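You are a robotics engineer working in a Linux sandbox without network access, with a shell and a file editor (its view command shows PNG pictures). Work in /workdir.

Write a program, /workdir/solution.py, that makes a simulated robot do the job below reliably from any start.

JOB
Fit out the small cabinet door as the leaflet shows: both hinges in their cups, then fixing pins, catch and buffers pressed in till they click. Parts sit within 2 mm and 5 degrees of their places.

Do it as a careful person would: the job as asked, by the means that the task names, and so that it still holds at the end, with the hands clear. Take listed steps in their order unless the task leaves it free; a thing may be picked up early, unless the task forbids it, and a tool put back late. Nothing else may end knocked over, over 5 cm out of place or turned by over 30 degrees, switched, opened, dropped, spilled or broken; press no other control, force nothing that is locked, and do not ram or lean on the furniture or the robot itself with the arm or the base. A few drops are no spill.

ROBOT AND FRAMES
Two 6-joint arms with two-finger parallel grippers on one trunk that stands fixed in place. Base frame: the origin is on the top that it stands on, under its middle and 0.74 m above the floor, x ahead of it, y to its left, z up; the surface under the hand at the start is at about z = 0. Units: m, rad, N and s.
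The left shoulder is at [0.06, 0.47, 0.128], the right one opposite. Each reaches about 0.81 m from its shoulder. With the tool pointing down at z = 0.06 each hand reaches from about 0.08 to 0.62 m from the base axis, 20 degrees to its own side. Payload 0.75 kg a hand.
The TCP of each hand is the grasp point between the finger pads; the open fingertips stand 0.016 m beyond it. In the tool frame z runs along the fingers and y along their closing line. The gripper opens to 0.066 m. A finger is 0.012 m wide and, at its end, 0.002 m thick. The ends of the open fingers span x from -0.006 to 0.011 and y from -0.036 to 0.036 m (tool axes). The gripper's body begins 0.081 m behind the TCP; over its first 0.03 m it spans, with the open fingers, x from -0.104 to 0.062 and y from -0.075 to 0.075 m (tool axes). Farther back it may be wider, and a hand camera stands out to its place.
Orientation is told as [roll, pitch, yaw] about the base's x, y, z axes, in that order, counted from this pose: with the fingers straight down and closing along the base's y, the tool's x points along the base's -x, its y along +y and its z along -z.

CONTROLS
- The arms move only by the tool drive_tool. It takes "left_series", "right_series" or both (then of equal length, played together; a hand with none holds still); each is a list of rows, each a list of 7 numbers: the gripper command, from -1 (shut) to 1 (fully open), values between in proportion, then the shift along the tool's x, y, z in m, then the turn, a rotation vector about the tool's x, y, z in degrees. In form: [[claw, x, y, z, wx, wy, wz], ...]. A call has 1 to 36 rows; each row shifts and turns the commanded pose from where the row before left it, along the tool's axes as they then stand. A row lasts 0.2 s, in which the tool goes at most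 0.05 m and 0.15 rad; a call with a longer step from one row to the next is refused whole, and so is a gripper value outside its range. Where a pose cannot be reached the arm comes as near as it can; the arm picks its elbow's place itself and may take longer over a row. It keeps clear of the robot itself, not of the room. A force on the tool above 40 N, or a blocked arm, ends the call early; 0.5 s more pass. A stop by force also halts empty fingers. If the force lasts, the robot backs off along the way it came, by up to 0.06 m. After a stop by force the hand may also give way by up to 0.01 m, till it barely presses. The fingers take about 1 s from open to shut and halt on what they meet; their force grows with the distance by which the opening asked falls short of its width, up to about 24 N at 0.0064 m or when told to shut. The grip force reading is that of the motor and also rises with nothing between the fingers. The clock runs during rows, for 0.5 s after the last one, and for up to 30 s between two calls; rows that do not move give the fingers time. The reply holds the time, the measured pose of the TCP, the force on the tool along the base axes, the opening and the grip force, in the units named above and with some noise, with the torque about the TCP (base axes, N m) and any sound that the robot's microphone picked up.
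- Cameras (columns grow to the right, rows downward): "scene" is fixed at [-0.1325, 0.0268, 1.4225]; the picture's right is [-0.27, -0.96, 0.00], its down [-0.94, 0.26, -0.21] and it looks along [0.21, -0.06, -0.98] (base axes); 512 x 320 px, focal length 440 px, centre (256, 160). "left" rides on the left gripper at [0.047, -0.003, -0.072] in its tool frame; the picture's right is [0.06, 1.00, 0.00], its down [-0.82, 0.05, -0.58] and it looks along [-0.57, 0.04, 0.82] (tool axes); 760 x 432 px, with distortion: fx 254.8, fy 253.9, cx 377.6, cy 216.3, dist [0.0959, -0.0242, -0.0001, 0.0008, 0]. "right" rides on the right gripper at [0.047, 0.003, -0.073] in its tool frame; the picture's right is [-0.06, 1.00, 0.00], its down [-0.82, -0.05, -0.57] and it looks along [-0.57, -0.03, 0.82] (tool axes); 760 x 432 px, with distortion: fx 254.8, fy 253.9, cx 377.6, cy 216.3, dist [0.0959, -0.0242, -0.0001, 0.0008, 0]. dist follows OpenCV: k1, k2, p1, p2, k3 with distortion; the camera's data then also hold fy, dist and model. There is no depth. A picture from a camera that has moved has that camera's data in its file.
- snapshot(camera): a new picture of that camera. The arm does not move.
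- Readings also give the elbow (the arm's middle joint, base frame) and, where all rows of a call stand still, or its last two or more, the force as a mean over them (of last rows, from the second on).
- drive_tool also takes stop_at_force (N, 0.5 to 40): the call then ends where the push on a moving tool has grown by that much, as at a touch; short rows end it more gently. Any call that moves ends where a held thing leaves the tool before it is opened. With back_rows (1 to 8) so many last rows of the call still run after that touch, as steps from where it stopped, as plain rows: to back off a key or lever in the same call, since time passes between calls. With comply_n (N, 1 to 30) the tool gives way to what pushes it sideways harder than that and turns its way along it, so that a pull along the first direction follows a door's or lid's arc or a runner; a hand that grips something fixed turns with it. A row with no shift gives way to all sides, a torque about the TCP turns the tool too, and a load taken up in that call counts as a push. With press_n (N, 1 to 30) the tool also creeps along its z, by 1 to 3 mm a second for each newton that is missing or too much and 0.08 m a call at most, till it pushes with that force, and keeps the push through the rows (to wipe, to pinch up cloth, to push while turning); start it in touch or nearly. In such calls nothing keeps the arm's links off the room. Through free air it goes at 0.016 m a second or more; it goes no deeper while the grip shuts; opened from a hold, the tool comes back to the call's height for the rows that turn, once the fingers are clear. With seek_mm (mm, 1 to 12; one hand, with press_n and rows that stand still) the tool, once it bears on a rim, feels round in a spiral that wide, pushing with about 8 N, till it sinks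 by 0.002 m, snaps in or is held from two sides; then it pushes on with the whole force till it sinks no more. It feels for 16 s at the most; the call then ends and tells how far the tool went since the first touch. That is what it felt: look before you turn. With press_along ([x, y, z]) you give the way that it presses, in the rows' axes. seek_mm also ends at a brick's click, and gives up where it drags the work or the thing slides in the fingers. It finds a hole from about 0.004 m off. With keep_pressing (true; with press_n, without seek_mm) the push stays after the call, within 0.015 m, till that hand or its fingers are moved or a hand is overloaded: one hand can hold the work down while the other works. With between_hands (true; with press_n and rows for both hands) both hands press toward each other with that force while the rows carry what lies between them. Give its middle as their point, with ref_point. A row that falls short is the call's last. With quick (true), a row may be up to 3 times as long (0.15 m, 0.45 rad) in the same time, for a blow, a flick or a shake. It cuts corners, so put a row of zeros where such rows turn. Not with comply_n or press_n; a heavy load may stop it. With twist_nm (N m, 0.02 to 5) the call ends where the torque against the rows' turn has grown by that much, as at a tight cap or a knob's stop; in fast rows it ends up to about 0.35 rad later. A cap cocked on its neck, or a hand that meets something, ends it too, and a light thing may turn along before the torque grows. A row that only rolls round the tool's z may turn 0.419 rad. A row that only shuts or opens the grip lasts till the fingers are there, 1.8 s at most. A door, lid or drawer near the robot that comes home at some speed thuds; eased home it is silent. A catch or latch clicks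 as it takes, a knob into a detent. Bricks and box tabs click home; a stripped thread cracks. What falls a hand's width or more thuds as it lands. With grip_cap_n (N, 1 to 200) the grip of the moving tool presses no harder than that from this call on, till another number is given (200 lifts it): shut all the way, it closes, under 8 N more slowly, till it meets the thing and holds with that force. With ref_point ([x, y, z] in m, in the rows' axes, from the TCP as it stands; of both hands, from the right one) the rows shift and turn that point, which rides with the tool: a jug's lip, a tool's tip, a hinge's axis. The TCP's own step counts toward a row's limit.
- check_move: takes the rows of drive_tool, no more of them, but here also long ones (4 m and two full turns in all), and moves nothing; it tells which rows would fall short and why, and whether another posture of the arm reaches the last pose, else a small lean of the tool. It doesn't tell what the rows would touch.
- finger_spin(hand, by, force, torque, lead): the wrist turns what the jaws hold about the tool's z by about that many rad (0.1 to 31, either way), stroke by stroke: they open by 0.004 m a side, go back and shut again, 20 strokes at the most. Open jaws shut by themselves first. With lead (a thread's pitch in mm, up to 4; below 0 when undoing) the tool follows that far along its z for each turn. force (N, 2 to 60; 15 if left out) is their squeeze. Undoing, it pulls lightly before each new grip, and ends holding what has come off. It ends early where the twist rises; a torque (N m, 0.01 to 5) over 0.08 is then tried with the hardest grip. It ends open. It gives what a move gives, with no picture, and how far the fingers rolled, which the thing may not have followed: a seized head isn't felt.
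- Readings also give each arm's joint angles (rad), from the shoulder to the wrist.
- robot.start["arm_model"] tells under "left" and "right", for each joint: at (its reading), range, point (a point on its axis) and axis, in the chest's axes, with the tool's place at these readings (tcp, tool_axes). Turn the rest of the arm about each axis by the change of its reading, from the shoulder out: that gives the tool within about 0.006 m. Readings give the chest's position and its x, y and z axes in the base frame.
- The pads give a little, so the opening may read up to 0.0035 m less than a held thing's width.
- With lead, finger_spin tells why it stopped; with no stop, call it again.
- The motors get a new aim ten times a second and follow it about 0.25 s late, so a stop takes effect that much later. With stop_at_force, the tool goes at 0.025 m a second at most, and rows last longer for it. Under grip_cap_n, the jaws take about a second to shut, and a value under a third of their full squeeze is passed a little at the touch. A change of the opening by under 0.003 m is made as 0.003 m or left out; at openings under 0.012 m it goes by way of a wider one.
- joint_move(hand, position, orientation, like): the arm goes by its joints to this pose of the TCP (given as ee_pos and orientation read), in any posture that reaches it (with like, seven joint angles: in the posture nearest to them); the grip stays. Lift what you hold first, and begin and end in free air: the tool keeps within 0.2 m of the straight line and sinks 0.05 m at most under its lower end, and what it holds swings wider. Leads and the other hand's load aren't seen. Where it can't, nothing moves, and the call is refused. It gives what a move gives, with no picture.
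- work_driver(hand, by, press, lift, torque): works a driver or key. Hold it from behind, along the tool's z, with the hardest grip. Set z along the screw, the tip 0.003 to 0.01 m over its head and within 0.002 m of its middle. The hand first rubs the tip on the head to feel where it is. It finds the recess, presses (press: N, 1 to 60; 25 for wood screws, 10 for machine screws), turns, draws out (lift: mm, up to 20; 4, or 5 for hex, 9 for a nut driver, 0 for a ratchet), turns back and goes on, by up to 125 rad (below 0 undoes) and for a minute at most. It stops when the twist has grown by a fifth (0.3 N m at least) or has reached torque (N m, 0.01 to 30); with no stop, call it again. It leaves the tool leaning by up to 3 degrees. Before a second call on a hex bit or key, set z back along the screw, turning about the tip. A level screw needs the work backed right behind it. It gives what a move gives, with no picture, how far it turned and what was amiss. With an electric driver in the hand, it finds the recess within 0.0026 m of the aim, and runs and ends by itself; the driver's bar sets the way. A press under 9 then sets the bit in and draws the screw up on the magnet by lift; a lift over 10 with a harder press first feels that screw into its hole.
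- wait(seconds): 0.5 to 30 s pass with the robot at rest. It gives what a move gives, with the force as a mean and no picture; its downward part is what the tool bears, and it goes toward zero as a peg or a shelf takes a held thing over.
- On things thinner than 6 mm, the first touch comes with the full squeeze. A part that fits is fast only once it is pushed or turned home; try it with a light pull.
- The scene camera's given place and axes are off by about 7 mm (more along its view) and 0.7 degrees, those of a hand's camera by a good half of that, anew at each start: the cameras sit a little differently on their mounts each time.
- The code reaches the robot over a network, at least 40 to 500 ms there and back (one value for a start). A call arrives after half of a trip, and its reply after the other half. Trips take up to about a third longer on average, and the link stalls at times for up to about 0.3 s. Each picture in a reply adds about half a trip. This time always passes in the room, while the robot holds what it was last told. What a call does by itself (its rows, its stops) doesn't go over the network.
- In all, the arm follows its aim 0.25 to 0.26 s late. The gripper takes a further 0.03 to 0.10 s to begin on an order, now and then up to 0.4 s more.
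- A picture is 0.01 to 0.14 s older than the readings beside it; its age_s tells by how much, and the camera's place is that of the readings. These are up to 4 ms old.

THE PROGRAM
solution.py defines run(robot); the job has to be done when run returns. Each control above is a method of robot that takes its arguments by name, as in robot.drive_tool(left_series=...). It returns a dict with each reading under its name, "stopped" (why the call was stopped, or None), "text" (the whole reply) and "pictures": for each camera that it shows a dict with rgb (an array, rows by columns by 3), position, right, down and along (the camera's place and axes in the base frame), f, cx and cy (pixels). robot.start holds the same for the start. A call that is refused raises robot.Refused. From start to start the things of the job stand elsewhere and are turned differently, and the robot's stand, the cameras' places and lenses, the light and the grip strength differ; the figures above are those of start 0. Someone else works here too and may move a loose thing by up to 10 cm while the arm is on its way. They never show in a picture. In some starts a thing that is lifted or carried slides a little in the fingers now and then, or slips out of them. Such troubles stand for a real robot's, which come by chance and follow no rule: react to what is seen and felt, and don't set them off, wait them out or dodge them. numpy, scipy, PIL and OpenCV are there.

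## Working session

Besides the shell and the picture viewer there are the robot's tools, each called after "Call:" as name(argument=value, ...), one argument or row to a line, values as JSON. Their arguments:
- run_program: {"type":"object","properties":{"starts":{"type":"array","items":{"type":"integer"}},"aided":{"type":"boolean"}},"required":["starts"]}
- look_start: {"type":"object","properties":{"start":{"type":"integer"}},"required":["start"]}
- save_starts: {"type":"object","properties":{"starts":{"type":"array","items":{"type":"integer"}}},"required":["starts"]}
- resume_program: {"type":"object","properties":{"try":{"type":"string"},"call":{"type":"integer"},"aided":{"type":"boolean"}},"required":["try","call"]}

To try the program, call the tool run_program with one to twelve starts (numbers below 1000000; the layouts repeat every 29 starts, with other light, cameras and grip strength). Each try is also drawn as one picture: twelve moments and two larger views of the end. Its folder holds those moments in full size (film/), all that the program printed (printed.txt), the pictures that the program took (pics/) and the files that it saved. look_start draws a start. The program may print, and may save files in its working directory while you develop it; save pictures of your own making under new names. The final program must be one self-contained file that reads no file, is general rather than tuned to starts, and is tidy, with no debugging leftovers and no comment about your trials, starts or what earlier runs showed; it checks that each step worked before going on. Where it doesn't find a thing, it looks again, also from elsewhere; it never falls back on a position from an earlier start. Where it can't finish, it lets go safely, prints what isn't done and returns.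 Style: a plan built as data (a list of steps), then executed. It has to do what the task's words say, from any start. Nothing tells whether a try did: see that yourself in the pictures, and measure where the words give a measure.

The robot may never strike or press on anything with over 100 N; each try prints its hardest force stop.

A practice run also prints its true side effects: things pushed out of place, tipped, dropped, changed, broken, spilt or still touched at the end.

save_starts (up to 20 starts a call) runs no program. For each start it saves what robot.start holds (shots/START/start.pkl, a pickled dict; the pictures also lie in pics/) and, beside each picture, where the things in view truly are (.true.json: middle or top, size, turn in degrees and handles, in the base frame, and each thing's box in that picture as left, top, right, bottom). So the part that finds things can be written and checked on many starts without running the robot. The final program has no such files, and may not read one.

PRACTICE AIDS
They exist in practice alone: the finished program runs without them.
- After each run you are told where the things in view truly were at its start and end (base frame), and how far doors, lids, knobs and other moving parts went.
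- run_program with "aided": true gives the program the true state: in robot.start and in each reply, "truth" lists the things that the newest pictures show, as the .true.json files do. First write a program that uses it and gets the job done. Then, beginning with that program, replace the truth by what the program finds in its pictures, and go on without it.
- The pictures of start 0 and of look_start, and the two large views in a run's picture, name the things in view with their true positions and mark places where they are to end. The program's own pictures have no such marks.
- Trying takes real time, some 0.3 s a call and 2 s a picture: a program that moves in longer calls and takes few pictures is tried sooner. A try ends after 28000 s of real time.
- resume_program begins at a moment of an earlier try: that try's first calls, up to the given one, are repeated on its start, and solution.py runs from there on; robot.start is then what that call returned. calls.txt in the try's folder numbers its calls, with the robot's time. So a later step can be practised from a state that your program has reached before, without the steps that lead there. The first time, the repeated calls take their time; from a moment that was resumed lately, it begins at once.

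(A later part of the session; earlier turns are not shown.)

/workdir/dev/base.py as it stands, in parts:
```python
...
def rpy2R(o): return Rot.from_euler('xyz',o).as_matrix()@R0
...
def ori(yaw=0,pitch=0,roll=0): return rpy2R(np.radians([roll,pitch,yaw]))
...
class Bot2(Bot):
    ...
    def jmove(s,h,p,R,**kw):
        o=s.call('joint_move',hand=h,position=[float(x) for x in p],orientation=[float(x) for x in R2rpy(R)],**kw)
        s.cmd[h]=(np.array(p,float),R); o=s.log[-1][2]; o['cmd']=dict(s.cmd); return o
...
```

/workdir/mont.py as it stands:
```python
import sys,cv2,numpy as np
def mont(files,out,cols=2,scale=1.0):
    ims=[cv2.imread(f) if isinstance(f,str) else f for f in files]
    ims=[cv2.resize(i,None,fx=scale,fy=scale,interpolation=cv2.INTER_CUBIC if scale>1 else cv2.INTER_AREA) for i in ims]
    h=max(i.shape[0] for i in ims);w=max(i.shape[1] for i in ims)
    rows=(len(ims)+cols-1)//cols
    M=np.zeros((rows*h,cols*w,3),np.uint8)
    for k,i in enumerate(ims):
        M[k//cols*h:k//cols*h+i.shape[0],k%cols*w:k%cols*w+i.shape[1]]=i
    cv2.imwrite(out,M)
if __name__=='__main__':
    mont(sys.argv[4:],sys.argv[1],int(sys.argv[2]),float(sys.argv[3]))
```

```bash
cd /workdir; cat > dev/e3.py <<'E'
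import re
def run(robot):
    b=Bot2(robot); f=open('map.txt','w')
    for h,sg in(('right',-1),('left',1)):
        b.jmove(h,[0.3,sg*0.25,0.15],ori(-sg*40))
        for z,yaw,lean in ([(0.025,70,(0,0)),(0.025,-20,(0,0)),(0.025,160,(0,0)),(0.15,70,(0,0)),(0.025,70,(0,20)),(0.025,70,(0,40)),(0.025,70,(25,0)),(0.025,70,(45,0)),(0.025,70,(25,25))] if h=='right' else [(0.025,70,(0,0)),(0.025,70,(0,20))]):
            line=f'{h} z{z} yaw{yaw} lean{lean}: '
            for y in (0.5,0.42,0.36,0.32,0.28,0.24,0.2,0.16,0.12,0.08,0.04,0.0,-0.04):
                R=Rot.from_rotvec(np.radians([-sg*lean[0],lean[1],0])).as_matrix()@ori(-sg*yaw)
                p=np.array([0.29,sg*y,z])
                rows=b.rows(*b.cmd[h],p,R,1,0.3,0.9);n=len(rows)
                rows+=b.rows(p,R,p-[0.32,0,0],R,1,0.01001)
                t=robot.check_move(**{h+'_series':rows})['text']
                m=re.search(r'\(row (\d+): (.*?);',t)
                line+=f'{y}:'+('ok' if not m else '%d%s'%(29-(int(m[1])-n-1),'b' if 'body' in m[2] else 's' if 'stret' in m[2] else 'j'+m[2][6] if 'joint' in m[2] else '['+m[2]+']'))+' '
            print(line,file=f,flush=True)
        b.jmove(h,[0.3,sg*0.45,0.25],ori(0))
    print(t)
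E
cat dev/base.py dev/e3.py > solution.py
```

```text
(no output)
```

Call:
run_program(
  starts=[12],
  aided=true,
)

```text
start 12: the program ran to its end; ended at 29 s after 147 calls; force stops 0; side effects: none; picture: runs/006_start12/film.png
truly, at the start (base frame, m): pin-on hinge middle [0.076, 0.234, 0.015], turned -130.0 degrees; pin-on hinge middle [0.276, 0.278, 0.013], turned -56.0 degrees; fixing pin middle [0.352, -0.306, 0.006], turned -154.0 degrees; fixing pin middle [0.228, -0.452, 0.006], turned -45.0 degrees; door buffer middle [0.248, -0.403, 0.008], turned 37.0 degrees; press-in catch middle [0.137, -0.216, 0.008], turned 27.0 degrees; fittings box leaflet middle [0.509, 0.87, 0.133], turned -90.0 degrees
truly, at the end (base frame, m): pin-on hinge middle [0.076, 0.234, 0.015], turned -130.0 degrees; pin-on hinge middle [0.276, 0.278, 0.013], turned -56.0 degrees; fixing pin middle [0.352, -0.306, 0.006], turned -154.0 degrees; fixing pin middle [0.228, -0.452, 0.006], turned -45.0 degrees; door buffer middle [0.248, -0.403, 0.008], turned 37.0 degrees; press-in catch middle [0.137, -0.216, 0.008], turned 27.0 degrees
left hand would fall short: row 21, 22, 23, 24, 25, 26, 27, 28, 29, 30, 31, 32, 33, 34 (row 21: the arm would meet the robot's body; short by 0.012 m and 0.0 rad; no clear posture reaches the last pose from here)
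```

```bash
cd /workdir; cat runs/006*/map.txt; tail -3 runs/006*/calls.txt | cut -c1-200
```

```text
right z0.025 yaw70 lean(0, 0): 0.5:24b 0.42:23b 0.36:15b 0.32:10b 0.28:11b 0.24:12b 0.2:13b 0.16:14b 0.12:14b 0.08:15b 0.04:16b 0.0:17b -0.04:18b 
right z0.025 yaw-20 lean(0, 0): 0.5:21b 0.42:21b 0.36:21b 0.32:14b 0.28:11b 0.24:12b 0.2:13b 0.16:13b 0.12:14b 0.08:15b 0.04:16b 0.0:17b -0.04:18b 
right z0.025 yaw160 lean(0, 0): 0.5:21b 0.42:21b 0.36:21b 0.32:15b 0.28:11b 0.24:12b 0.2:13b 0.16:14b 0.12:14b 0.08:15b 0.04:16b 0.0:17b -0.04:18b 
right z0.15 yaw70 lean(0, 0): 0.5:12b 0.42:7b 0.36:9b 0.32:10b 0.28:11b 0.24:12b 0.2:13b 0.16:14b 0.12:14b 0.08:15b 0.04:16b 0.0:17b -0.04:18b 
right z0.025 yaw70 lean(0, 20): 0.5:22b 0.42:21b 0.36:12b 0.32:3b 0.28:4b 0.24:5b 0.2:6b 0.16:7b 0.12:8b 0.08:8b 0.04:9b 0.0:10b -0.04:11b 
right z0.025 yaw70 lean(0, 40): 0.5:21b 0.42:20b 0.36:10b 0.32:4b 0.28:-2b 0.24:-1b 0.2:0b 0.16:1b 0.12:2b 0.08:2b 0.04:9b 0.0:9b -0.04:30j2 
right z0.025 yaw70 lean(25, 0): 0.5:23b 0.42:24b 0.36:21b 0.32:19b 0.28:10b 0.24:10b 0.2:11b 0.16:12b 0.12:12b 0.08:13b 0.04:14b 0.0:15b -0.04:16b 
right z0.025 yaw70 lean(45, 0): 0.5:23b 0.42:24b 0.36:23b 0.32:20b 0.28:16b 0.24:8b 0.2:9b 0.16:10b 0.12:11b 0.08:12b 0.04:13b 0.0:14b -0.04:15b 
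right z0.025 yaw70 lean(25, 25): 0.5:21b 0.42:21b 0.36:18b 0.32:16b 0.28:8b 0.24:2b 0.2:2b 0.16:3b 0.12:4b 0.08:5b 0.04:9b 0.0:10b -0.04:8b 
left z0.025 yaw70 lean(0, 0): 0.5:24b 0.42:23b 0.36:15b 0.32:10b 0.28:11b 0.24:12b 0.2:13b 0.16:14b 0.12:14b 0.08:15b 0.04:16b 0.0:17b -0.04:18b 
left z0.025 yaw70 lean(0, 20): 0.5:22b 0.42:21b 0.36:12b 0.32:3b 0.28:4b 0.24:5b 0.2:6b 0.16:7b 0.12:8b 0.08:8b 0.04:9b 0.0:10b -0.04:11b 
145 27.4 s check_move
146 27.6 s check_move
147 29.2 s joint_move
```

```bash
cd /workdir; cat > an5.py <<'E'
import sys;sys.path.insert(0,'dev')
from base import *;from kin import *
np.set_printoptions(precision=1,suppress=True,linewidth=200)
def grav(K,q):
    R=np.eye(3);t=np.zeros(3);A=[];P=[]
    for i in range(6):
        A.append(R@K.ax[i]);P.append(R@K.pt[i]+t)
        Q=rot(K.ax[i]*(q[i]-K.q0[i])); t=t+R@(K.pt[i]-Q@K.pt[i]); R=R@Q
    p=R@K.p0+t;Rt=R@K.R0
    ms=[(1,.8,P[1]*.3+P[2]*.7),(2,.75,(P[2]+P[4])/2),(5,.8,p-Rt[:,2]*.11-Rt[:,0]*.018)]
    return np.array([sum(np.cross(c-P[j],[0,0,-9.81*m])@A[j] for k,m,c in ms if k>=j) for j in range(6)])
for s in(1,12):
  st=pickle.load(open(f'shots/{s}/start.pkl','rb'));L=pickle.load(open(f'runs/005_start{s}/log.pkl','rb'))
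  for h in('left','right'):
    K=Kin(st,h);qp=None;D=[];E=[]
    for i,(n,kw,o) in enumerate(L):
      if n=='drive_tool' and h+'_series' in kw:
        if 'out of reach' in o['text']:break
        qr=np.array(o[h+'_joint angles'])[[0,1,3,4,5,6]]
        p,R=np.array(o[h+'_ee_pos']),rpy2R(o[h+'_orientation'])
        q=K.ik(p,R,qr);qc=K.ik(*o['cmd'][h],qr);E.append(q-qr)
        if qp is not None: D.append((qc-q,q-qp,grav(K,q)))
        qp=q
    D=np.array(D);print(s,h,len(D),'q-qr',np.mean(E,0)*1e3,np.std(E,0)*1e3)
    for j in range(6):
        m=abs(D[:,1,j])>.002;d,sg,g=D[m,0,j],np.sign(D[m,1,j]),D[m,2,j]
        if m.sum()<5:continue
        A=np.c_[g,sg];x=np.linalg.lstsq(A,d,rcond=None)[0];print('   j',j,m.sum(),'per Nm, delta',x*1e3,'rms %.1f'%(np.std(d-A@x)*1e3),'g',g.min().round(1),g.max().round(1))
print(K.fk(np.zeros(6))[:2])
E
python3 an5.py
```

```text
1 left 89 q-qr [ 0.1 -0.2 -0.  -0.1  0.1 -0.1] [0.8 0.8 1.  0.8 1.1 1.1]
   j 0 57 per Nm, delta [0.  2.4] rms 3.1 g 0.0 0.0
   j 1 47 per Nm, delta [-3.1 17.1] rms 3.9 g 3.7 8.3
   j 2 74 per Nm, delta [-2.1  7.7] rms 4.7 g 3.3 3.7
   j 3 28 per Nm, delta [-23.1   0.1] rms 4.7 g -0.2 0.1
   j 4 60 per Nm, delta [1.9 3. ] rms 3.5 g -0.1 0.4
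   j 5 55 per Nm, delta [10.3  3.1] rms 4.5 g -0.1 0.0
1 right 65 q-qr [-0.2  0.1 -0.1 -0.   0.4  0.2] [0.6 0.7 0.9 0.8 1.1 0.9]
   j 0 28 per Nm, delta [0.  2.3] rms 1.1 g 0.0 0.0
   j 1 18 per Nm, delta [-3.6 18.9] rms 1.7 g 6.5 8.1
   j 2 49 per Nm, delta [-1.3  8.2] rms 3.1 g 3.3 3.5
   j 4 35 per Nm, delta [-9.4  4. ] rms 3.0 g -0.1 0.1
   j 5 25 per Nm, delta [-95.5   2.7] rms 1.9 g -0.0 0.0
12 left 89 q-qr [-0.1  0.2  0.3  0.2 -0.4  0. ] [0.7 0.9 1.2 1.  1.1 1.2]
   j 0 54 per Nm, delta [0.  2.2] rms 2.5 g 0.0 0.0
   j 1 46 per Nm, delta [-3.3 19.7] rms 2.4 g 3.8 8.3
   j 2 75 per Nm, delta [-2.3  6.6] rms 3.7 g 3.3 3.8
   j 3 26 per Nm, delta [-39.4   0.3] rms 4.2 g -0.2 0.1
   j 4 63 per Nm, delta [3.3 3. ] rms 3.5 g -0.1 0.4
   j 5 53 per Nm, delta [63.7  3.8] rms 3.9 g -0.1 0.0
12 right 65 q-qr [ 0.1  0.1  0.2 -0.1  0.   0.1] [0.5 0.8 0.9 0.7 1.1 0.8]
   j 0 29 per Nm, delta [0. 3.] rms 0.6 g 0.0 0.0
   j 1 22 per Nm, delta [-2.9 18.7] rms 1.4 g 6.5 8.1
   j 2 53 per Nm, delta [-2.8  7.2] rms 2.0 g 3.3 3.5
   j 4 43 per Nm, delta [28.8  3.3] rms 2.1 g -0.1 0.1
   j 5 26 per Nm, delta [-197.2    3.3] rms 1.0 g -0.0 0.0
(array([ 0.1, -0.5,  0.9]), array([[ 1., -0., -0.],
       [ 0.,  1., -0.],
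       [ 0.,  0.,  1.]]))
```

```bash
cd /workdir; df -h . | tail -1; mkdir -p src; cat > src/10_geometry.py <<'E'
import itertools
from dataclasses import dataclass, field

import cv2
import numpy as np
from scipy import ndimage
from scipy.spatial.transform import Rotation

MM = 1e-3
DEG = np.pi / 180
X, Y, UP = np.eye(3)


class Trouble(Exception):
    """A step did not work out; the caller may look again and retry."""


# ---------------------------------------------------------------- geometry

def rot(vector):
    return cv2.Rodrigues(np.asarray(vector, float))[0]


def rotvec(matrix):
    return Rotation.from_matrix(matrix).as_rotvec()


def unit(vector):
    return vector / (np.linalg.norm(vector, axis=-1, keepdims=True) + 1e-12)


def wrap(angle):
    return (angle + np.pi) % (2 * np.pi) - np.pi


def heading(angle):
    return np.array([np.cos(angle), np.sin(angle), 0.0])


def bearing(vector):
    return np.arctan2(vector[1], vector[0])


def frame(position=(0, 0, 0), axes=np.eye(3)):
    pose = np.eye(4)
    pose[:3, :3], pose[:3, 3] = axes, position
    return pose


def inverse(pose):
    return frame(-pose[:3, :3].T @ pose[:3, 3], pose[:3, :3].T)


def carry(pose, points):
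    """Points given in the pose's own axes, expressed in its parent's."""
    return np.asarray(points) @ pose[:3, :3].T + pose[:3, 3]


def nudged(pose, twist):
    """The pose shifted by twist[:3] and turned about itself by twist[3:]."""
    return frame(pose[:3, 3] + twist[:3], rot(twist[3:]) @ pose[:3, :3])


def shifted(pose, shift):
    return frame(pose[:3, 3] + shift, pose[:3, :3])


def twist_between(first, second):
    return np.r_[second[:3, 3] - first[:3, 3], rotvec(second[:3, :3] @ first[:3, :3].T)]


def tool_axes(azimuth, lean=0.0, side=0.0):
    """Fingers down, the hand's camera facing the azimuth; lean swings the fingers that way."""
    return rot(UP * azimuth) @ rot(X * side) @ rot(Y * (np.pi - lean))


def gradient(function, size, step=1e-5):
    """A vector function's value at zero and its Jacobian there."""
    value = function(np.zeros(size))
    return value, np.stack([(function(d) - value) / step for d in np.eye(size) * step], -1)
E
cat > src/20_arm.py <<'E'


# ---------------------------------------------------------------- the arm

WAIST_LIMIT = 1.325                 # farther inward the arm meets the robot's body
SAG = np.array([0, 3.2, 2.2, 0, 0, 0]) * 1e-3                # rad per N m of own weight
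STICTION = np.array([2.6, 17.0, 7.5, 4.0, 3.5, 3.2]) * 1e-3  # rad of command lost to friction
# Spread of the calibration: base pose, joint zeros, joint flex, camera mount.
CALIBRATION_SPREAD = np.r_[[10 * MM] * 2, 3 * MM, [0.5 * DEG] * 2, 2 * DEG,
                           [1.0 * DEG] * 3, [3.0 * DEG] * 2, 4.0 * DEG,
                           [0.001] * 2, 0.01, [5 * MM] * 3, [0.5 * DEG] * 3]


class Kinematics:
    """Closed-form model of one arm, with a calibration from read joints to the true pose."""

    def __init__(self, start, side):
        model = start["arm_model"][side]
        points = np.array(model["point"]) + start["chest position"]
        upper = points[3] - points[1]
        self.shoulder = points[1]
        self.upper = np.linalg.norm(upper)
        self.fore = np.linalg.norm(points[5] - points[3])
        self.hand = np.linalg.norm(np.array(model["tcp"]) - model["point"][5])
        forward = np.cross(model["axis"][1], UP)
        self.crook = np.arctan2(upper @ forward, upper[2]) - model["at"][1]
        self.limits = np.array(model["range"])[[0, 1, 3, 4, 5, 6]] + [0.06, -0.06]
        self.limits[0] = -WAIST_LIMIT, WAIST_LIMIT
        self.calibration = np.zeros(len(CALIBRATION_SPREAD))

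    def links(self, q):
        """Elbow, wrist and tool pose of the ideal arm."""
        waist = rot(UP * q[0])
        fore = waist @ rot(Y * (q[1] + q[2]))
        elbow = self.shoulder + self.upper * waist @ rot(Y * (q[1] + self.crook))[:, 2]
        wrist = elbow + self.fore * fore[:, 2]
        axes = fore @ rot(UP * q[3]) @ rot(Y * q[4]) @ rot(UP * q[5])
        return elbow, wrist, frame(wrist + self.hand * axes[:, 2], axes)

    def ideal_pose(self, q):
        return self.links(q)[2]

    def ideal_joints(self, pose):
        """Joints of the ideal arm for a tool pose, elbow up; None where it is too far."""
        wrist = pose[:3, 3] - self.hand * pose[:3, 2] - self.shoulder
        span = np.linalg.norm(wrist)
        bend = (span ** 2 - self.upper ** 2 - self.fore ** 2) / (2 * self.upper * self.fore)
        if abs(bend) >= 1:
            return None
        bend = np.arccos(bend)
        upper = (np.arctan2(np.hypot(*wrist[:2]), wrist[2])
                 - np.arctan2(self.fore * np.sin(bend), self.upper + self.fore * np.cos(bend)))
        waist = bearing(wrist)
        rest = (rot(UP * waist) @ rot(Y * (upper + bend))).T @ pose[:3, :3]
        return np.array([waist, upper - self.crook, bend + self.crook, bearing(rest[:, 2]),
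                         np.arccos(np.clip(rest[2, 2], -1, 1)), np.arctan2(rest[2, 1], -rest[2, 0])])

    def weight(self, q):
        """Rough torque of the arm's own weight on each pitch joint, N m."""
        upper = self.upper * np.sin(q[1] + self.crook)
        fore = self.fore * np.sin(q[1] + q[2])
        hand = 0.09 * np.sin(q[1] + q[2] + q[4] * np.cos(q[3]))
        wrist = 7.8 * hand
        elbow = wrist + 11.5 * fore
        return np.array([0, elbow + 20.7 * upper, elbow, 0, wrist, 0])

    def joint_errors(self, q, calibration):
        flex = np.zeros(6)
        flex[[1, 2, 4]] = calibration[12:15]
        return calibration[6:12] + flex * self.weight(q)

    def base_error(self, calibration):
        return nudged(frame(self.shoulder), calibration[:6]) @ frame(-self.shoulder)

    def true_pose(self, q, calibration=None):
        calibration = self.calibration if calibration is None else calibration
        return self.base_error(calibration) @ self.ideal_pose(q + self.joint_errors(q, calibration))

    def joints_for(self, pose):
        """Read joints that put the tool at a true pose; None where it is too far."""
        q = self.ideal_joints(inverse(self.base_error(self.calibration)) @ pose)
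        if q is None:
            return None
        q = q - self.joint_errors(q - self.calibration[6:12], self.calibration)
        return np.r_[q[:5], wrap(q[5])]

    def slack(self, q):
        """How far the joints keep from their ends, from full stretch and from a straight wrist."""
        if q is None:
            return -1.0
        return min(np.min(q - self.limits[:, 0]), np.min(self.limits[:, 1] - q),
                   q[2] - self.crook - 0.25, q[4] - 0.15, 2.2 - abs(q[3]))


class Arm(Kinematics):
    """Moves one arm in true poses, making up for sag and joint friction."""

    def __init__(self, robot, side):
        super().__init__(robot.start, side)
        self.robot, self.side = robot, side
        self.outward = 1 if side == "left" else -1
        self.claw = 1.0
        self.stiction = STICTION.copy()
        self.play = np.zeros(6)         # where each joint stands within its friction, -1 to 1
        self.drift = np.eye(4)          # what the last picture found beyond the calibration
        self.sightings = []
        self.take(robot.start)
        self.given_mount = inverse(self.ideal_pose(self.q)) @ camera_pose(robot.start["pictures"][side])

    def take(self, reply):
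        """Keep the readings of a reply."""
        self.reply = reply
        axes = Rotation.from_euler("xyz", reply[self.side + "_orientation"]).as_matrix()
        self.q = self.ideal_joints(frame(reply[self.side + "_ee_pos"], axes @ np.diag([-1, 1, -1])))
        self.width = reply[self.side + "_grip_width"]
        self.force = np.array(reply[self.side + "_wrist_force"])

    @property
    def pose(self):
        return self.drift @ self.true_pose(self.q)

    def mount(self, calibration=None):
        """The camera's pose in the tool's axes."""
        calibration = self.calibration if calibration is None else calibration
        return nudged(self.given_mount, calibration[15:21])

    def joints_at(self, pose):
        q = self.joints_for(inverse(self.drift) @ pose)
        if self.slack(q) < -0.03:
            raise Trouble(f"the {self.side} arm cannot reach there")
        return q

    def friction(self, q):
        loaded = np.ones(6)
        loaded[1] = 0.45 + 0.55 * abs(self.weight(q)[1]) / 7.0
        return self.stiction * loaded

    def command_for(self, q, play):
        return q - SAG * self.weight(q) + self.friction(q) * play

    def rows_through(self, commands, claw):
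        poses = [self.ideal_pose(c) for c in commands]
        steps = [inverse(a) @ b for a, b in zip(poses, poses[1:])]
        return [[float(v) for v in (claw, *s[:3, 3], *rotvec(s[:3, :3]) / DEG)] for s in steps]

    def drive(self, rows, **options):
        """Play rows; False where the call ended early or fell short."""
        for first in range(0, len(rows), 36):
            self.take(self.robot.drive_tool(**{self.side + "_series": rows[first:first + 36]}, **options))
            if self.reply["stopped"] or "out of reach" in self.reply["text"]:
                return False
        return True

    def follow(self, path, **options):
        """Go through a list of joint positions, one row for each."""
        start, before = self.q, self.play.copy()
        play = before.copy()
        commands = [self.command_for(start, play)]
        marks = start.copy()
        for index, q in enumerate(path):
            ahead = path[min(index + 1, len(path) - 1)] - marks
            moving = np.abs(ahead) > 0.0005
            play = np.where(moving, np.sign(ahead), play)
            marks = np.where(np.abs(q - marks) > 0.0005, q, marks)
            commands.append(self.command_for(q, play))
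        done = self.drive(self.rows_through(commands, self.claw), **options)
        wanted, went = path[-1] - start, self.q - start
        stuck = (np.abs(wanted) > 0.001) & (np.abs(went) < np.minimum(0.0012, 0.5 * np.abs(wanted)))
        self.play = np.where(stuck, 0.75 * play, play)
        if done and np.abs(wanted).max() < 0.06:
            turned = (play * before < 0) & (np.abs(wanted) > 0.001)
            short = (wanted - went) * play / (2 * self.friction(start))
            self.stiction *= np.where(turned, 1 + 0.4 * np.clip(short, -0.3, 0.3), 1)
            self.stiction = np.clip(self.stiction, 0.4 * STICTION, 2 * STICTION)
        return done

    def joint_line(self, start, goal, pace=0.03):
        """Joint positions on the straight way between two, at most a row apart."""
        probe = [self.ideal_pose(q) for q in np.linspace(start, goal, 9)]
        steps = np.array([twist_between(a, b) for a, b in zip(probe, probe[1:])])
        count = 8 * max(np.linalg.norm(steps[:, :3], axis=1).max() / pace,
                        np.linalg.norm(steps[:, 3:], axis=1).max() / 0.1)
        return list(np.linspace(start, goal, int(count) + 2)[1:])

    def slide(self, goal, pace=0.015, **options):
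        """Take the tool to a true pose along a straight line."""
        start = self.pose
        twist = twist_between(start, goal)
        count = int(max(np.linalg.norm(twist[:3]) / pace, np.linalg.norm(twist[3:]) / 0.08)) + 1
        path = [self.joints_at(nudged(start, twist * (k + 1) / count)) for k in range(count)]
        return self.follow(path, **options)

    def settle(self, goal, within=0.5 * MM, tries=6):
        """Correct in free air until the tool rests at a true pose; gives the distance left."""
        for attempt in range(tries + 1):
            error = twist_between(self.pose, goal)
            left = max(np.linalg.norm(error[:3]), 0.03 * np.linalg.norm(error[3:]))
            if left < within or attempt == tries:
                return left
            self.slide(goal)

    def hold_still(self, rows=1, **options):
        return self.drive([[self.claw, 0, 0, 0, 0, 0, 0]] * rows, **options)

    def open_to(self, width, **options):
        self.claw = float(np.clip(2 * width / OPENING - 1, -1, 1))
        self.hold_still(**options)

    def snapshot(self):
        """A picture, placed where the calibration expects the camera."""
        picture = self.robot.snapshot(camera=self.side)["pictures"][self.side]
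        q = self.ideal_joints(camera_pose(picture) @ inverse(self.given_mount))
        return View(picture, self.true_pose(q) @ self.mount(), q, self.mount(), self.width)

    def calibrate(self):
        """Fit the calibration to all camera poses measured on the door so far."""
        def misses(calibration):
            mount = self.mount(calibration)
            return np.array([root @ twist_between(seen, self.true_pose(q, calibration) @ mount)
                             for q, seen, root in self.sightings])

        for _ in range(3):
            miss, slope = gradient(lambda d: misses(self.calibration + d), len(self.calibration), 1e-6)
            trust = 1 / (1 + np.sum(miss ** 2, axis=1) / max(20, 3 * np.median(np.sum(miss ** 2, axis=1))))
            normal = np.einsum("n,nij,nik->jk", trust, slope, slope) + np.diag(CALIBRATION_SPREAD ** -2)
            pull = np.einsum("n,nij,ni->j", trust, slope, miss) + self.calibration / CALIBRATION_SPREAD ** 2
            self.calibration = self.calibration - np.linalg.solve(normal, pull)
E
cat > src/30_view.py <<'E'


# ---------------------------------------------------------------- pictures

OPENING = 0.066


def camera_pose(picture):
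    left, _, right = np.linalg.svd(np.array([picture["right"], picture["down"], picture["along"]]).T)
    return frame(picture["position"], left @ right)


class View:
    """A hand camera's picture with the pose that it was taken from."""

    def __init__(self, picture, pose, q, mount, width):
        self.rgb = picture["rgb"].astype(np.float32)
        self.focal = np.array([picture["f"], picture.get("fy", picture["f"])])
        self.centre = np.array([picture["cx"], picture["cy"]])
        self.distortion = np.array(picture.get("dist", np.zeros(5)), float)
        self.pose, self.q, self.mount, self.width = pose, q, mount, width

    def project(self, points, pose=None):
        """Pixels of points; those that the lens cannot see land far outside the picture."""
        pose = self.pose if pose is None else pose
        local = (points - pose[:3, 3]) @ pose[:3, :3]
        depth = np.maximum(local[..., 2], 0.005)
        x, y = local[..., 0] / depth, local[..., 1] / depth
        spread = np.minimum(x * x + y * y, 3.0)
        k1, k2, p1, p2, k3 = self.distortion
        gain = 1 + spread * (k1 + spread * (k2 + spread * k3))
        bent = np.stack([x * gain + 2 * p1 * x * y + p2 * (spread + 2 * x * x),
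                         y * gain + 2 * p2 * x * y + p1 * (spread + 2 * y * y)], -1)
        return bent * self.focal + self.centre

    def on_level(self, pixels, height):
        """Where the rays through pixels meet a horizontal plane."""
        matrix = np.array([[self.focal[0], 0, self.centre[0]], [0, self.focal[1], self.centre[1]], [0, 0, 1]])
        flat = cv2.undistortPoints(np.reshape(pixels, (-1, 1, 2)).astype(float), matrix, self.distortion)[:, 0]
        rays = np.c_[flat, np.ones(len(flat))] @ self.pose[:3, :3].T
        return self.pose[:3, 3] + rays * ((height - self.pose[2, 3]) / np.minimum(rays[:, 2:], -1e-3))


def sample(image, pixels, outside=np.nan):
    """Interpolated image values at an array of pixels."""
    flat = np.reshape(pixels, (-1, 2)).astype(np.float32)
    padded = np.resize(flat, (len(flat) // 1000 + 1, 1000, 2))
    values = cv2.remap(image, padded[..., 0], padded[..., 1], cv2.INTER_LINEAR, borderValue=(outside,) * 4)
    return values.reshape(-1, *image.shape[2:])[:len(flat)].reshape(np.shape(pixels)[:-1] + image.shape[2:])


def saturation(rgb):
    return np.ptp(rgb, axis=-1) / (rgb.max(axis=-1) + 8)
E
cat > src/40_door.py <<'E'


# ---------------------------------------------------------------- the door
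# Its axes: origin in the middle of its top face, x toward the hinge edge, z up.

DOOR_HALF = np.array([0.105, 0.150])
DOOR_TOP = 0.018
CUPS = [np.array([0.0826, y, 0]) for y in (0.090, -0.090)]
PIN_HOLES = [np.array([0.0716, y, 0]) for y in (0.116, 0.064, -0.116, -0.064)]
CATCH_HOLES = [np.array([-0.0816, y, 0]) for y in (0.016, -0.016)]
BUFFER_HOLES = [np.array([-0.0876, y, 0]) for y in (0.130, -0.130)]


def door_outline():
    """Points on the top face's edges and hole rims, with normals that lead off the face."""
    points, normals = [], []
    for along, across in ((0, 1), (1, 0)):
        for sign, offset in itertools.product((1, -1), np.arange(0.004, 2 * DOOR_HALF[along], 0.004)):
            normals.append(sign * np.eye(3)[across])
            points.append(normals[-1] * DOOR_HALF[across] + np.eye(3)[along] * (offset - DOOR_HALF[along]))
    rims = ((CUPS, 0.0184, 32), (PIN_HOLES, 0.0039, 12), (CATCH_HOLES, 0.0034, 12), (BUFFER_HOLES, 0.0049, 12))
    for centres, radius, count in rims:
        for centre, angle in itertools.product(centres, np.arange(count) * 2 * np.pi / count):
            normals.append(-heading(angle))
            points.append(centre + radius * heading(angle))
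    return np.array(points), np.array(normals)


DOOR_POINTS, DOOR_NORMALS = door_outline()


def rough_door(view):
    """The door's pose that best matches the pale patch on the wood, and the share that matches."""
    coloured = saturation(view.rgb) > 0.24
    pale = (~coloured & (view.rgb.min(axis=2) > 110)).astype(np.float32) - coloured
    grid = np.stack(np.meshgrid(np.linspace(-1.2, 1.2, 18), np.linspace(-1.2, 1.2, 24), [0]), -1).reshape(-1, 3)
    sign = np.where(np.abs(grid).max(axis=1) < 1, 1.0, -1.0)
    grid[:, :2] *= DOOR_HALF
    best, best_score = None, -np.inf
    places = np.array(list(itertools.product(np.arange(0.2, 0.42, 0.006), np.arange(-0.16, 0.16, 0.006),
                                             [DOOR_TOP])))
    for yaw in np.arange(-15, 16, 3) * DEG:
        scores = sample(pale, view.project(places[:, None] + grid @ rot(UP * yaw).T), 0) @ sign / len(grid)
        if scores.max() > best_score:
            best, best_score = frame(places[scores.argmax()], rot(UP * yaw)), scores.max()
    return best, best_score


def door_edges(view, pose, points, normals, reach):
    """Near each projected point: the step from the white face to wood, its normal, and if found."""
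    pixels = view.project(points, pose)
    along = view.project(points + np.cross(UP, normals) * MM, pose) - pixels
    across = unit(along[:, ::-1] * [1, -1])
    across *= np.sign(np.sum(across * (view.project(points + normals * MM, pose) - pixels), axis=1))[:, None]
    offsets = np.arange(-reach - 3, reach + 3.1, 0.5)
    profile = sample(view.rgb, pixels[:, None] + offsets[:, None] * across[:, None])
    white, colour = profile.min(axis=2), saturation(profile)
    step = white[:, 4:-8] - white[:, 8:-4]
    plausible = ((colour[:, :-12] < 0.2) & (colour[:, 12:] > 0.27)
                 & (white[:, :-12] > 70) & (white[:, 12:] < 0.75 * white[:, :-12]))
    score = np.nan_to_num(np.where(plausible, step, 0))
    peak = np.clip(score.argmax(axis=1), 1, step.shape[1] - 2)
    rows = np.arange(len(points))
    before, top, after = (step[rows, peak + k] for k in (-1, 0, 1))
    found = (score[rows, peak] > 15) & (top >= before) & (top >= after)
    offset = offsets[6:-6][peak] + 0.25 * (before - after) / (before - 2 * top + after - 1e-6)
    return pixels + across * offset[:, None], across, found


def sight_door(view, door, shift, turn):
    """Measure the camera's pose on the door, given how far off the view's pose may be.

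    Gives the pose, the information that the picture holds on it, and the number of edge points.
    """
    points, normals = carry(door, DOOR_POINTS), DOOR_NORMALS @ door[:3, :3].T
    prior = np.diag(np.r_[[shift] * 3, [turn] * 3, 0.3] ** -2.0)
    widest = np.clip(2.5 * view.focal[0] * (turn + shift / max(view.pose[2, 3], 0.08)), 4, 36)
    pose, bloom = view.pose, 0.0
    for reach in np.round(np.geomspace(widest, 2.5, int(2 + widest / 7))):
        edges, across, found = door_edges(view, pose, points, normals, reach)
        if found.sum() < 12:
            return view.pose, np.zeros((6, 6)), 0
        edges, across, seen = edges[found], across[found], points[found]
        for tolerance in reach / np.array([2, 3.5, 5, 6.5]):
            miss, slope = gradient(lambda d: np.sum((view.project(seen, nudged(pose, d[:6])) - edges) * across,
                                                    axis=1) + bloom + d[6], 7)
            trust = 1 / (1 + (miss / tolerance) ** 2) / max(0.4, tolerance) ** 2
            information = slope.T @ (slope * trust[:, None])
            strayed = np.r_[twist_between(view.pose, pose), bloom]
            step = -np.linalg.solve(information + prior, slope.T @ (trust * miss) + prior @ strayed)
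            pose, bloom = nudged(pose, step[:6]), bloom + step[6]
    coupled = information[:6, 6]
    information = information[:6, :6] - np.outer(coupled, coupled) / (information[6, 6] + prior[6, 6])
    return pose, information, int(np.sum(np.abs(miss) < 0.7))
E
cat > dev/log.py <<'E'


class Tap:
    """Development only: logs every call."""
    def __init__(s, robot):
        import pickle
        s.r = robot; s.start = robot.start; s.Refused = robot.Refused; s.f = open('log.pkl', 'wb'); s.n = 0
        s.truth = robot.start.get('truth'); s.put('start', {}, robot.start)
    def put(s, name, kw, out):
        import pickle
        o = dict(out)
        o['pictures'] = {c: {a: (cv2.imencode('.png', b)[1] if a == 'rgb' else b) for a, b in p.items()} for c, p in out.get('pictures', {}).items()}
        pickle.dump((name, kw, o), s.f); s.f.flush()
    def note(s, name, **kw):
        import pickle
        pickle.dump(('note:' + name, kw, {'n': s.n}), s.f); s.f.flush()
    def __getattr__(s, name):
        def call(**kw):
            out = getattr(s.r, name)(**kw); s.n += 1; s.put(name, kw, out)
            if 'truth' in out: s.truth = out['truth']
            return out
        return call
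E
cat > dev/e4.py <<'E'

CAL=[((0.25,0.17,0.22),50,0,0,0),((0.27,0.08,0.13),62,-12,0,0),((0.25,0.04,0.12),60,30,0,0),((0.30,0.05,0.13),60,0,0,-70),
     ((0.24,0.04,0.13),60,10,-25,40),((0.30,0.05,0.13),55,10,25,0),((0.27,-0.02,0.15),60,35,0,150),((0.27,0.02,0.11),60,15,0,-120)]
def run(robot):
    robot=Tap(robot)
    arms={s:Arm(robot,s) for s in('left','right')}
    def go(a,T):
        ok=a.follow(a.joint_line(a.q,a.joints_at(T)))
        robot.note('go',side=a.side,err=twist_between(T,a.pose),ok=ok)
        if not ok: print('!!',a.side,T[:3,3].round(2),a.reply['stopped'],a.reply['text'][-330:-130])
    def home(a): go(a,frame([0.28,a.outward*0.42,0.23],tool_axes(-a.outward*10*DEG)))
    def snap(a,tag):
        v=a.snapshot(); robot.note('view',side=a.side,tag=tag,pose=v.pose,q=v.q,mount=v.mount,width=v.width); return v
    for a in arms.values(): home(a)
    door=None
    for a in arms.values():
        o=a.outward
        for k,(p,az,lean,side,roll) in enumerate(CAL):
            p=np.array(p)*[1,o,1]
            if k: p[:2]+=(door[:2,3]-[0.3,0])*[0.6,0.5]
            T=frame(p,tool_axes(-o*az*DEG,lean*DEG,o*side*DEG)@rot(UP*o*roll*DEG))
            go(a,T); v=snap(a,'cal')
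            if k==0:
                d,sc=rough_door(v)
                if door is None: door=d
                v.pose=door@inverse(d)@v.pose
            pose,H,n=sight_door(v,door,8*MM if k<3 else 4*MM,(2.5 if k<3 else 1.5)*DEG)
            robot.note('sight',side=a.side,k=k,n=n,d=twist_between(v.pose,pose),H=H,pose=pose,door=door)
            if n>50:
                C=np.linalg.inv(H+np.eye(6))+np.diag(np.r_[[0.3*MM]*3,[0.07*DEG]*3]**2)
                a.sightings.append((v.q,pose,np.linalg.cholesky(np.linalg.inv(C)).T)); a.calibrate()
        T=frame(door[:3,3]+[0,o*0.03,0.07],tool_axes(-o*60*DEG)); go(a,shifted(T,UP*0.04)); go(a,T)
        for w in (0.066,0.03,0.0):
            a.open_to(w); snap(a,'fingers')
        a.open_to(0.066)
        for d in ([2,0,0],[0,2,0],[0,0,-2],[-1,-1,0],[1,0,1]):
            T=shifted(T,np.array(d)*MM); n=robot.n; e=a.settle(T,0.4*MM); robot.note('settle',e=e,calls=robot.n-n,st=a.stiction.copy())
        go(a,shifted(T,UP*0.1))
        robot.note('calib',side=a.side,cal=a.calibration,mount=a.mount())
        seen={}
        for r,w in ((0.42,73),(0.25,73),(0.22,40),(0.38,42),(0.37,10),(0.22,5)):
            go(a,frame(a.shoulder*[1,1,0]+r*heading(-o*w*DEG)+UP*0.2,tool_axes(-o*w*DEG,-5*DEG))); snap(a,'survey')
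            for t in robot.truth: seen[(t['name'],tuple(t['centre']))]=t
        todo=[t for t in seen.values() if ('hinge' in t['name'])==(o>0) and t['size'][0]<0.1]
        for t in sorted(todo,key=lambda t:-abs(bearing(t['centre']-a.shoulder))):
            c=np.array(t['centre']); az=np.clip(bearing(c-a.shoulder),-1.25,1.25); r=np.hypot(*(c-a.shoulder)[:2])
            for lean,dist in itertools.product((0,-15,-30,15),(0.05,)):
                R=tool_axes(az,lean*DEG)
                if abs(bearing(c-a.shoulder))>1.3: R=rot(Y*20*DEG)@tool_axes(az)
                T=frame(c-R[:,2]*(dist+0.016+(0.02 if o>0 else 0)),R); q=a.joints_for(T)
                if a.slack(q)>0.01 and np.hypot(*(a.links(q)[1]-a.shoulder)[:2])>0.2 and (T[0,3]<0.42 or abs(T[1,3])>0.3 or lean>0): break
            else: print('no view',c); continue
            a.slide(shifted(a.pose,UP*max(0,0.12-a.pose[2,3]))); go(a,shifted(T,UP*0.04)); a.slide(T); snap(a,'close')
        a.slide(shifted(a.pose,UP*0.08)); home(a)
E
cat src/*.py dev/log.py dev/e4.py > solution.py; python3 -c "
import runpy,pickle,numpy as np
g=runpy.run_path('solution.py')
class R: start=pickle.load(open('shots/0/start.pkl','rb'))
for s in('left','right'):
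    a=g['Arm'](R,s);print(a.q.round(3),R.start[s+'_joint angles'],a.crook,a.upper,a.fore,a.hand,a.given_mount.round(3)[:3,3])
    o=a.outward;D=g['DEG']
    for p,az,lean,side,roll in g['CAL']:
        q=a.joints_for(g['frame'](np.array(p)*[1,o,1],g['tool_axes'](-o*az*D,lean*D,o*side*D)@g['rot'](g['UP']*o*roll*D)));print('  ',q.round(2),round(a.slack(q),2))
"
```

```text
/dev/vda        252G  1.6G   80G   2% /
[-0.97   0.659  0.632  0.     1.864 -0.968] [0.97, 0.66, 0.0, 0.63, 0.0, 1.868, 0.967] 0.19561798266100838 0.3058543117237355 0.30003809758095723 0.19972503598697885 [ 0.047 -0.003 -0.072]
   [-1.01 -0.01  1.61  0.    1.54 -0.13] 0.32
   [-1.08  0.47  1.25  0.    1.63  0.  ] 0.25
   [-1.18  0.13  1.87  0.12  0.63 -0.21] 0.14
   [-1.05  0.46  1.25  0.    1.43 -1.23] 0.27
   [-0.99  0.29  1.59 -0.49  1.15  0.89] 0.33
   [-1.24  0.41  1.4   0.48  1.3  -0.36] 0.09
   [-1.2   0.26  1.62  0.14  0.67  2.38] 0.13
   [-1.14  0.35  1.52  0.03  1.02 -2.2 ] 0.18
[ 0.574  0.126  1.456 -0.002  1.569  0.571] [0.574, 0.126, 0.0, 1.457, -0.002, 1.567, 0.571] 0.19596121387986093 0.305885158188494 0.300037131035477 0.19980985961658645 [ 0.047  0.002 -0.072]
   [ 1.01 -0.01  1.62 -0.    1.54  0.13] 0.32
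   [ 1.08  0.46  1.25 -0.    1.63 -0.  ] 0.25
   [ 1.18  0.13  1.87 -0.12  0.63  0.21] 0.14
   [ 1.05  0.46  1.25 -0.    1.43  1.23] 0.27
   [ 0.99  0.29  1.59  0.49  1.15 -0.89] 0.33
   [ 1.24  0.41  1.41 -0.48  1.3   0.36] 0.09
   [ 1.2   0.25  1.62 -0.14  0.67 -2.38] 0.13
   [ 1.14  0.35  1.52 -0.03  1.02  2.2 ] 0.18
```

```bash
cd /workdir; python3 - <<'E'
s=open('dev/e4.py').read()
s=s.replace("            go(a,T); v=snap(a,'cal')","            while a.slack(a.joints_for(T))<0.02: T=shifted(T,np.array([0.004,o*0.01,0]))\n            go(a,T); v=snap(a,'cal')")
open('dev/e4.py','w').write(s)
E
cat src/*.py dev/log.py dev/e4.py > solution.py
cat > L.py <<'E'
import pickle,glob,cv2,numpy as np,runpy,types,os
np.set_printoptions(precision=2,suppress=True,linewidth=200)
from mont import mont
def lib():
    src=''.join(open(f).read() for f in sorted(glob.glob('/workdir/src/*.py')))
    open('/workdir/_lib.py','w').write(src)
    import importlib,_lib; return _lib
def load(run):
    f=open(sorted(glob.glob(f'/workdir/runs/{run}/log.pkl'))[-1],'rb');L=[]
    while True:
        try:L.append(pickle.load(f))
        except Exception:break
    return L
def pic(p): return dict(p,rgb=cv2.imdecode(p['rgb'],1))
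def views(L,S):
    out=[]
    for n,kw,o in L:
        if n=='snapshot': last=(o['pictures'][kw['camera']],o.get('truth'))
        if n=='note:view':
            v=S.View(pic(last[0]),kw['pose'],kw['q'],kw['mount'],kw['width']);v.tag=kw['tag'];v.side=kw['side'];v.truth=last[1];v.n=o['n'];v.kw=kw;out.append(v)
    return out
def bgr(v): return np.ascontiguousarray(np.clip(v.rgb,0,255).astype(np.uint8)[:,:,::-1])
E
```

```text
(no output)
```

Call:
run_program(
  starts=[0,9],
  aided=true,
)

```text
start 0: the program crashed; ended at 186 s after 136 calls; force stops 0; side effects: none; picture: runs/007_start0/film.png
truly, at the start (base frame, m): pin-on hinge middle [0.099, 0.229, 0.015], turned 80.0 degrees; pin-on hinge middle [0.344, 0.371, 0.015], turned -127.0 degrees; fixing pin middle [0.37, -0.393, 0.006], turned -56.0 degrees; door buffer middle [0.374, -0.156, 0.008], turned 129.0 degrees; press-in catch middle [0.139, -0.1, 0.014], turned -159.0 degrees; small cabinet door middle [0.28, 0.025, 0.009], turned -90.0 degrees; cabinet door leaflet middle [0.563, 0.046, 0.133], turned -87.0 degrees
truly, at the end (base frame, m): pin-on hinge middle [0.099, 0.229, 0.015], turned 80.0 degrees; pin-on hinge middle [0.344, 0.371, 0.015], turned -127.0 degrees; fixing pin middle [0.141, 0.072, 0.006], turned -77.0 degrees; door buffer middle [0.374, -0.156, 0.008], turned 129.0 degrees; press-in catch middle [0.139, -0.1, 0.014], turned -159.0 degrees; small cabinet door middle [0.28, 0.025, 0.009], turned -90.0 degrees; cabinet door leaflet middle [0.563, 0.046, 0.133], turned -87.0 degrees
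Traceback (most recent call last):
  File "solution.py", line 519, in run
    go(a,frame(a.shoulder*[1,1,0]+r*heading(-o*w*DEG)+UP*0.2,tool_axes(-o*w*DEG,-5*DEG))); snap(a,'survey')
    ~~^^^^^^^^^^^^^^^^^^^^^^^^^^^^^^^^^^^^^^^^^^^^^^^^^^^^^^^^^^^^^^^^^^^^^^^^^^^^^^^^^^^
  File "solution.py", line 484, in go
    ok=a.follow(a.joint_line(a.q,a.joints_at(T)))
                                 ~~~~~~~~~~~^^^
  File "solution.py", line 210, in joints_at
    raise Trouble(f"the {self.side} arm cannot reach there")
<run_path>.Trouble: the right arm cannot reach there

start 9: the program crashed; ended at 82 s after 53 calls; force stops 0; side effects: none; picture: runs/007_start9/film.png
truly, at the start (base frame, m): pin-on hinge middle [0.141, 0.333, 0.015], turned 66.0 degrees; pin-on hinge middle [0.411, 0.213, 0.015], turned -100.0 degrees; fixing pin middle [0.325, -0.402, 0.006], turned 8.0 degrees; fixing pin middle [0.215, -0.509, 0.006], turned -57.0 degrees; door buffer middle [0.335, -0.29, 0.008], turned -99.0 degrees; press-in catch middle [0.236, -0.26, 0.008], turned -5.0 degrees; fittings box leaflet middle [0.508, 0.77, 0.133], turned -90.0 degrees; small cabinet door middle [0.28, -0.075, 0.009], turned -90.0 degrees; cabinet door leaflet middle [0.534, -0.07, 0.133], turned -99.0 degrees
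truly, at the end (base frame, m): pin-on hinge middle [0.141, 0.333, 0.015], turned 66.0 degrees; pin-on hinge middle [0.411, 0.213, 0.015], turned -100.0 degrees; fixing pin middle [0.12, -0.366, 0.006], turned 160.0 degrees; fixing pin middle [0.325, -0.402, 0.006], turned 8.0 degrees; fixing pin middle [0.215, -0.509, 0.006], turned -57.0 degrees; door buffer middle [0.162, -0.357, 0.008], turned 124.0 degrees; door buffer middle [0.335, -0.29, 0.008], turned -99.0 degrees; press-in catch middle [0.236, -0.26, 0.008], turned -5.0 degrees; small cabinet door middle [0.28, -0.075, 0.009], turned -90.0 degrees; cabinet door leaflet middle [0.534, -0.07, 0.133], turned -99.0 degrees
Traceback (most recent call last):
  File "solution.py", line 515, in run
    go(a,shifted(T,UP*0.1))
    ~~^^^^^^^^^^^^^^^^^^^^^
  File "solution.py", line 484, in go
    ok=a.follow(a.joint_line(a.q,a.joints_at(T)))
                                 ~~~~~~~~~~~^^^
  File "solution.py", line 210, in joints_at
    raise Trouble(f"the {self.side} arm cannot reach there")
<run_path>.Trouble: the left arm cannot reach there
```

```bash
cd /workdir; cat > an6.py <<'E'
from L import *
import sys
for r in sys.argv[1:]:
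  L=load(r)
  for n,kw,o in L:
    if n=='note:sight': print(kw['side'],kw['k'],kw['n'],kw['d'][:3]*1e3,np.degrees(kw['d'][3:]))
    if n=='note:settle': print('settle %.2f'%(kw['e']*1e3),kw['calls'],end='; ')
    if n=='note:calib': print('\n',(kw['cal']*1e3).round(0))
  e=np.array([kw['err'] for n,kw,o in L if n=='note:go']);print('go err',e.mean(0)*1e3,e.std(0)*1e3)
E
python3 an6.py 007_start0 007_start9
```

```text
left 0 328 [-19.98  -4.43   4.54] [ 0.84 -2.66  2.04]
left 1 270 [ 8.08  3.76 -1.57] [-0.57  0.71  0.21]
left 2 227 [-1.64  0.89 -1.72] [-0.19 -0.15 -0.74]
left 3 212 [-0.34 -0.11  0.23] [-0.33  0.24  0.  ]
left 4 181 [-0.72 -0.24 -0.63] [-0.05 -0.19  0.04]
left 5 238 [-0.44  0.24 -0.13] [-0.06 -0.09 -0.04]
left 6 305 [-0.06  0.64 -0.08] [-0.08 -0.02 -0.03]
left 7 265 [ 0.18  0.37 -0.3 ] [-0.02 -0.03 -0.07]
settle 1.03 6; settle 1.08 6; settle 0.95 6; settle 0.66 6; settle 1.49 6; 
 [-29. -14.  -1.   5.  -5.  31.   8.   7.  -6.  43. -22.   1.  -0.  -0.  -2.   9.  -2.  -7.   3.   4.   0.]
right 0 243 [17.15  0.43 13.63] [-0.52  3.03  0.11]
right 1 261 [-7.12 -0.55 -0.85] [-0.29 -0.53  0.08]
right 2 238 [-2.32 -5.91 -2.93] [-0.09  0.49 -0.22]
right 3 218 [ 5.99  1.5  -0.43] [-0.32 -0.04  0.01]
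right 4 143 [ 0.67  0.07 -0.55] [ 0.1  -0.12  0.03]
right 5 223 [-0.57 -0.27 -0.48] [ 0.05 -0.16  0.07]
right 6 289 [-1.42 -0.04 -0.5 ] [-0.05 -0.09 -0.01]
right 7 214 [ 0.29  0.63 -0.1 ] [-0.1   0.12 -0.04]
settle 0.77 6; settle 0.64 6; settle 1.95 6; settle 0.38 2; settle 3.13 6; 
 [ 32. -12.   0.   1.   0.  31.   8.   1.  -4.  46.  41. -16.   0.   0.  -1.   3.   2. -10.   4.  -6.  -0.]
go err [ 0.3   0.13  0.24 -0.07  0.42 -0.45] [1.6  1.48 2.44 6.79 5.54 4.85]
left 0 243 [-13.56 -31.17   2.35] [ 3.82 -2.67  1.3 ]
left 1 286 [13.58  1.97  1.4 ] [-0.67  0.59  0.19]
left 2 251 [ 0.95 -3.84 -2.24] [-0.18 -0.03 -0.36]
left 3 210 [0.48 0.11 0.27] [-0.17  0.19  0.01]
left 4 166 [ 0.92 -0.02 -0.42] [0.06 0.18 0.11]
left 5 227 [-0.86 -0.25 -0.32] [ 0.   -0.13 -0.02]
left 6 314 [0.36 0.72 0.14] [-0.09 -0.03 -0.04]
left 7 195 [ 0.05  0.37 -0.05] [-0.08 -0.01 -0.09]
settle 3.47 6; settle 1.72 6; settle 1.20 6; settle 0.38 1; settle 0.93 6; go err [ 0.02 -0.14 -0.32  0.56  0.98 -0.67] [1.66 1.02 2.26 7.83 2.32 4.67]
```

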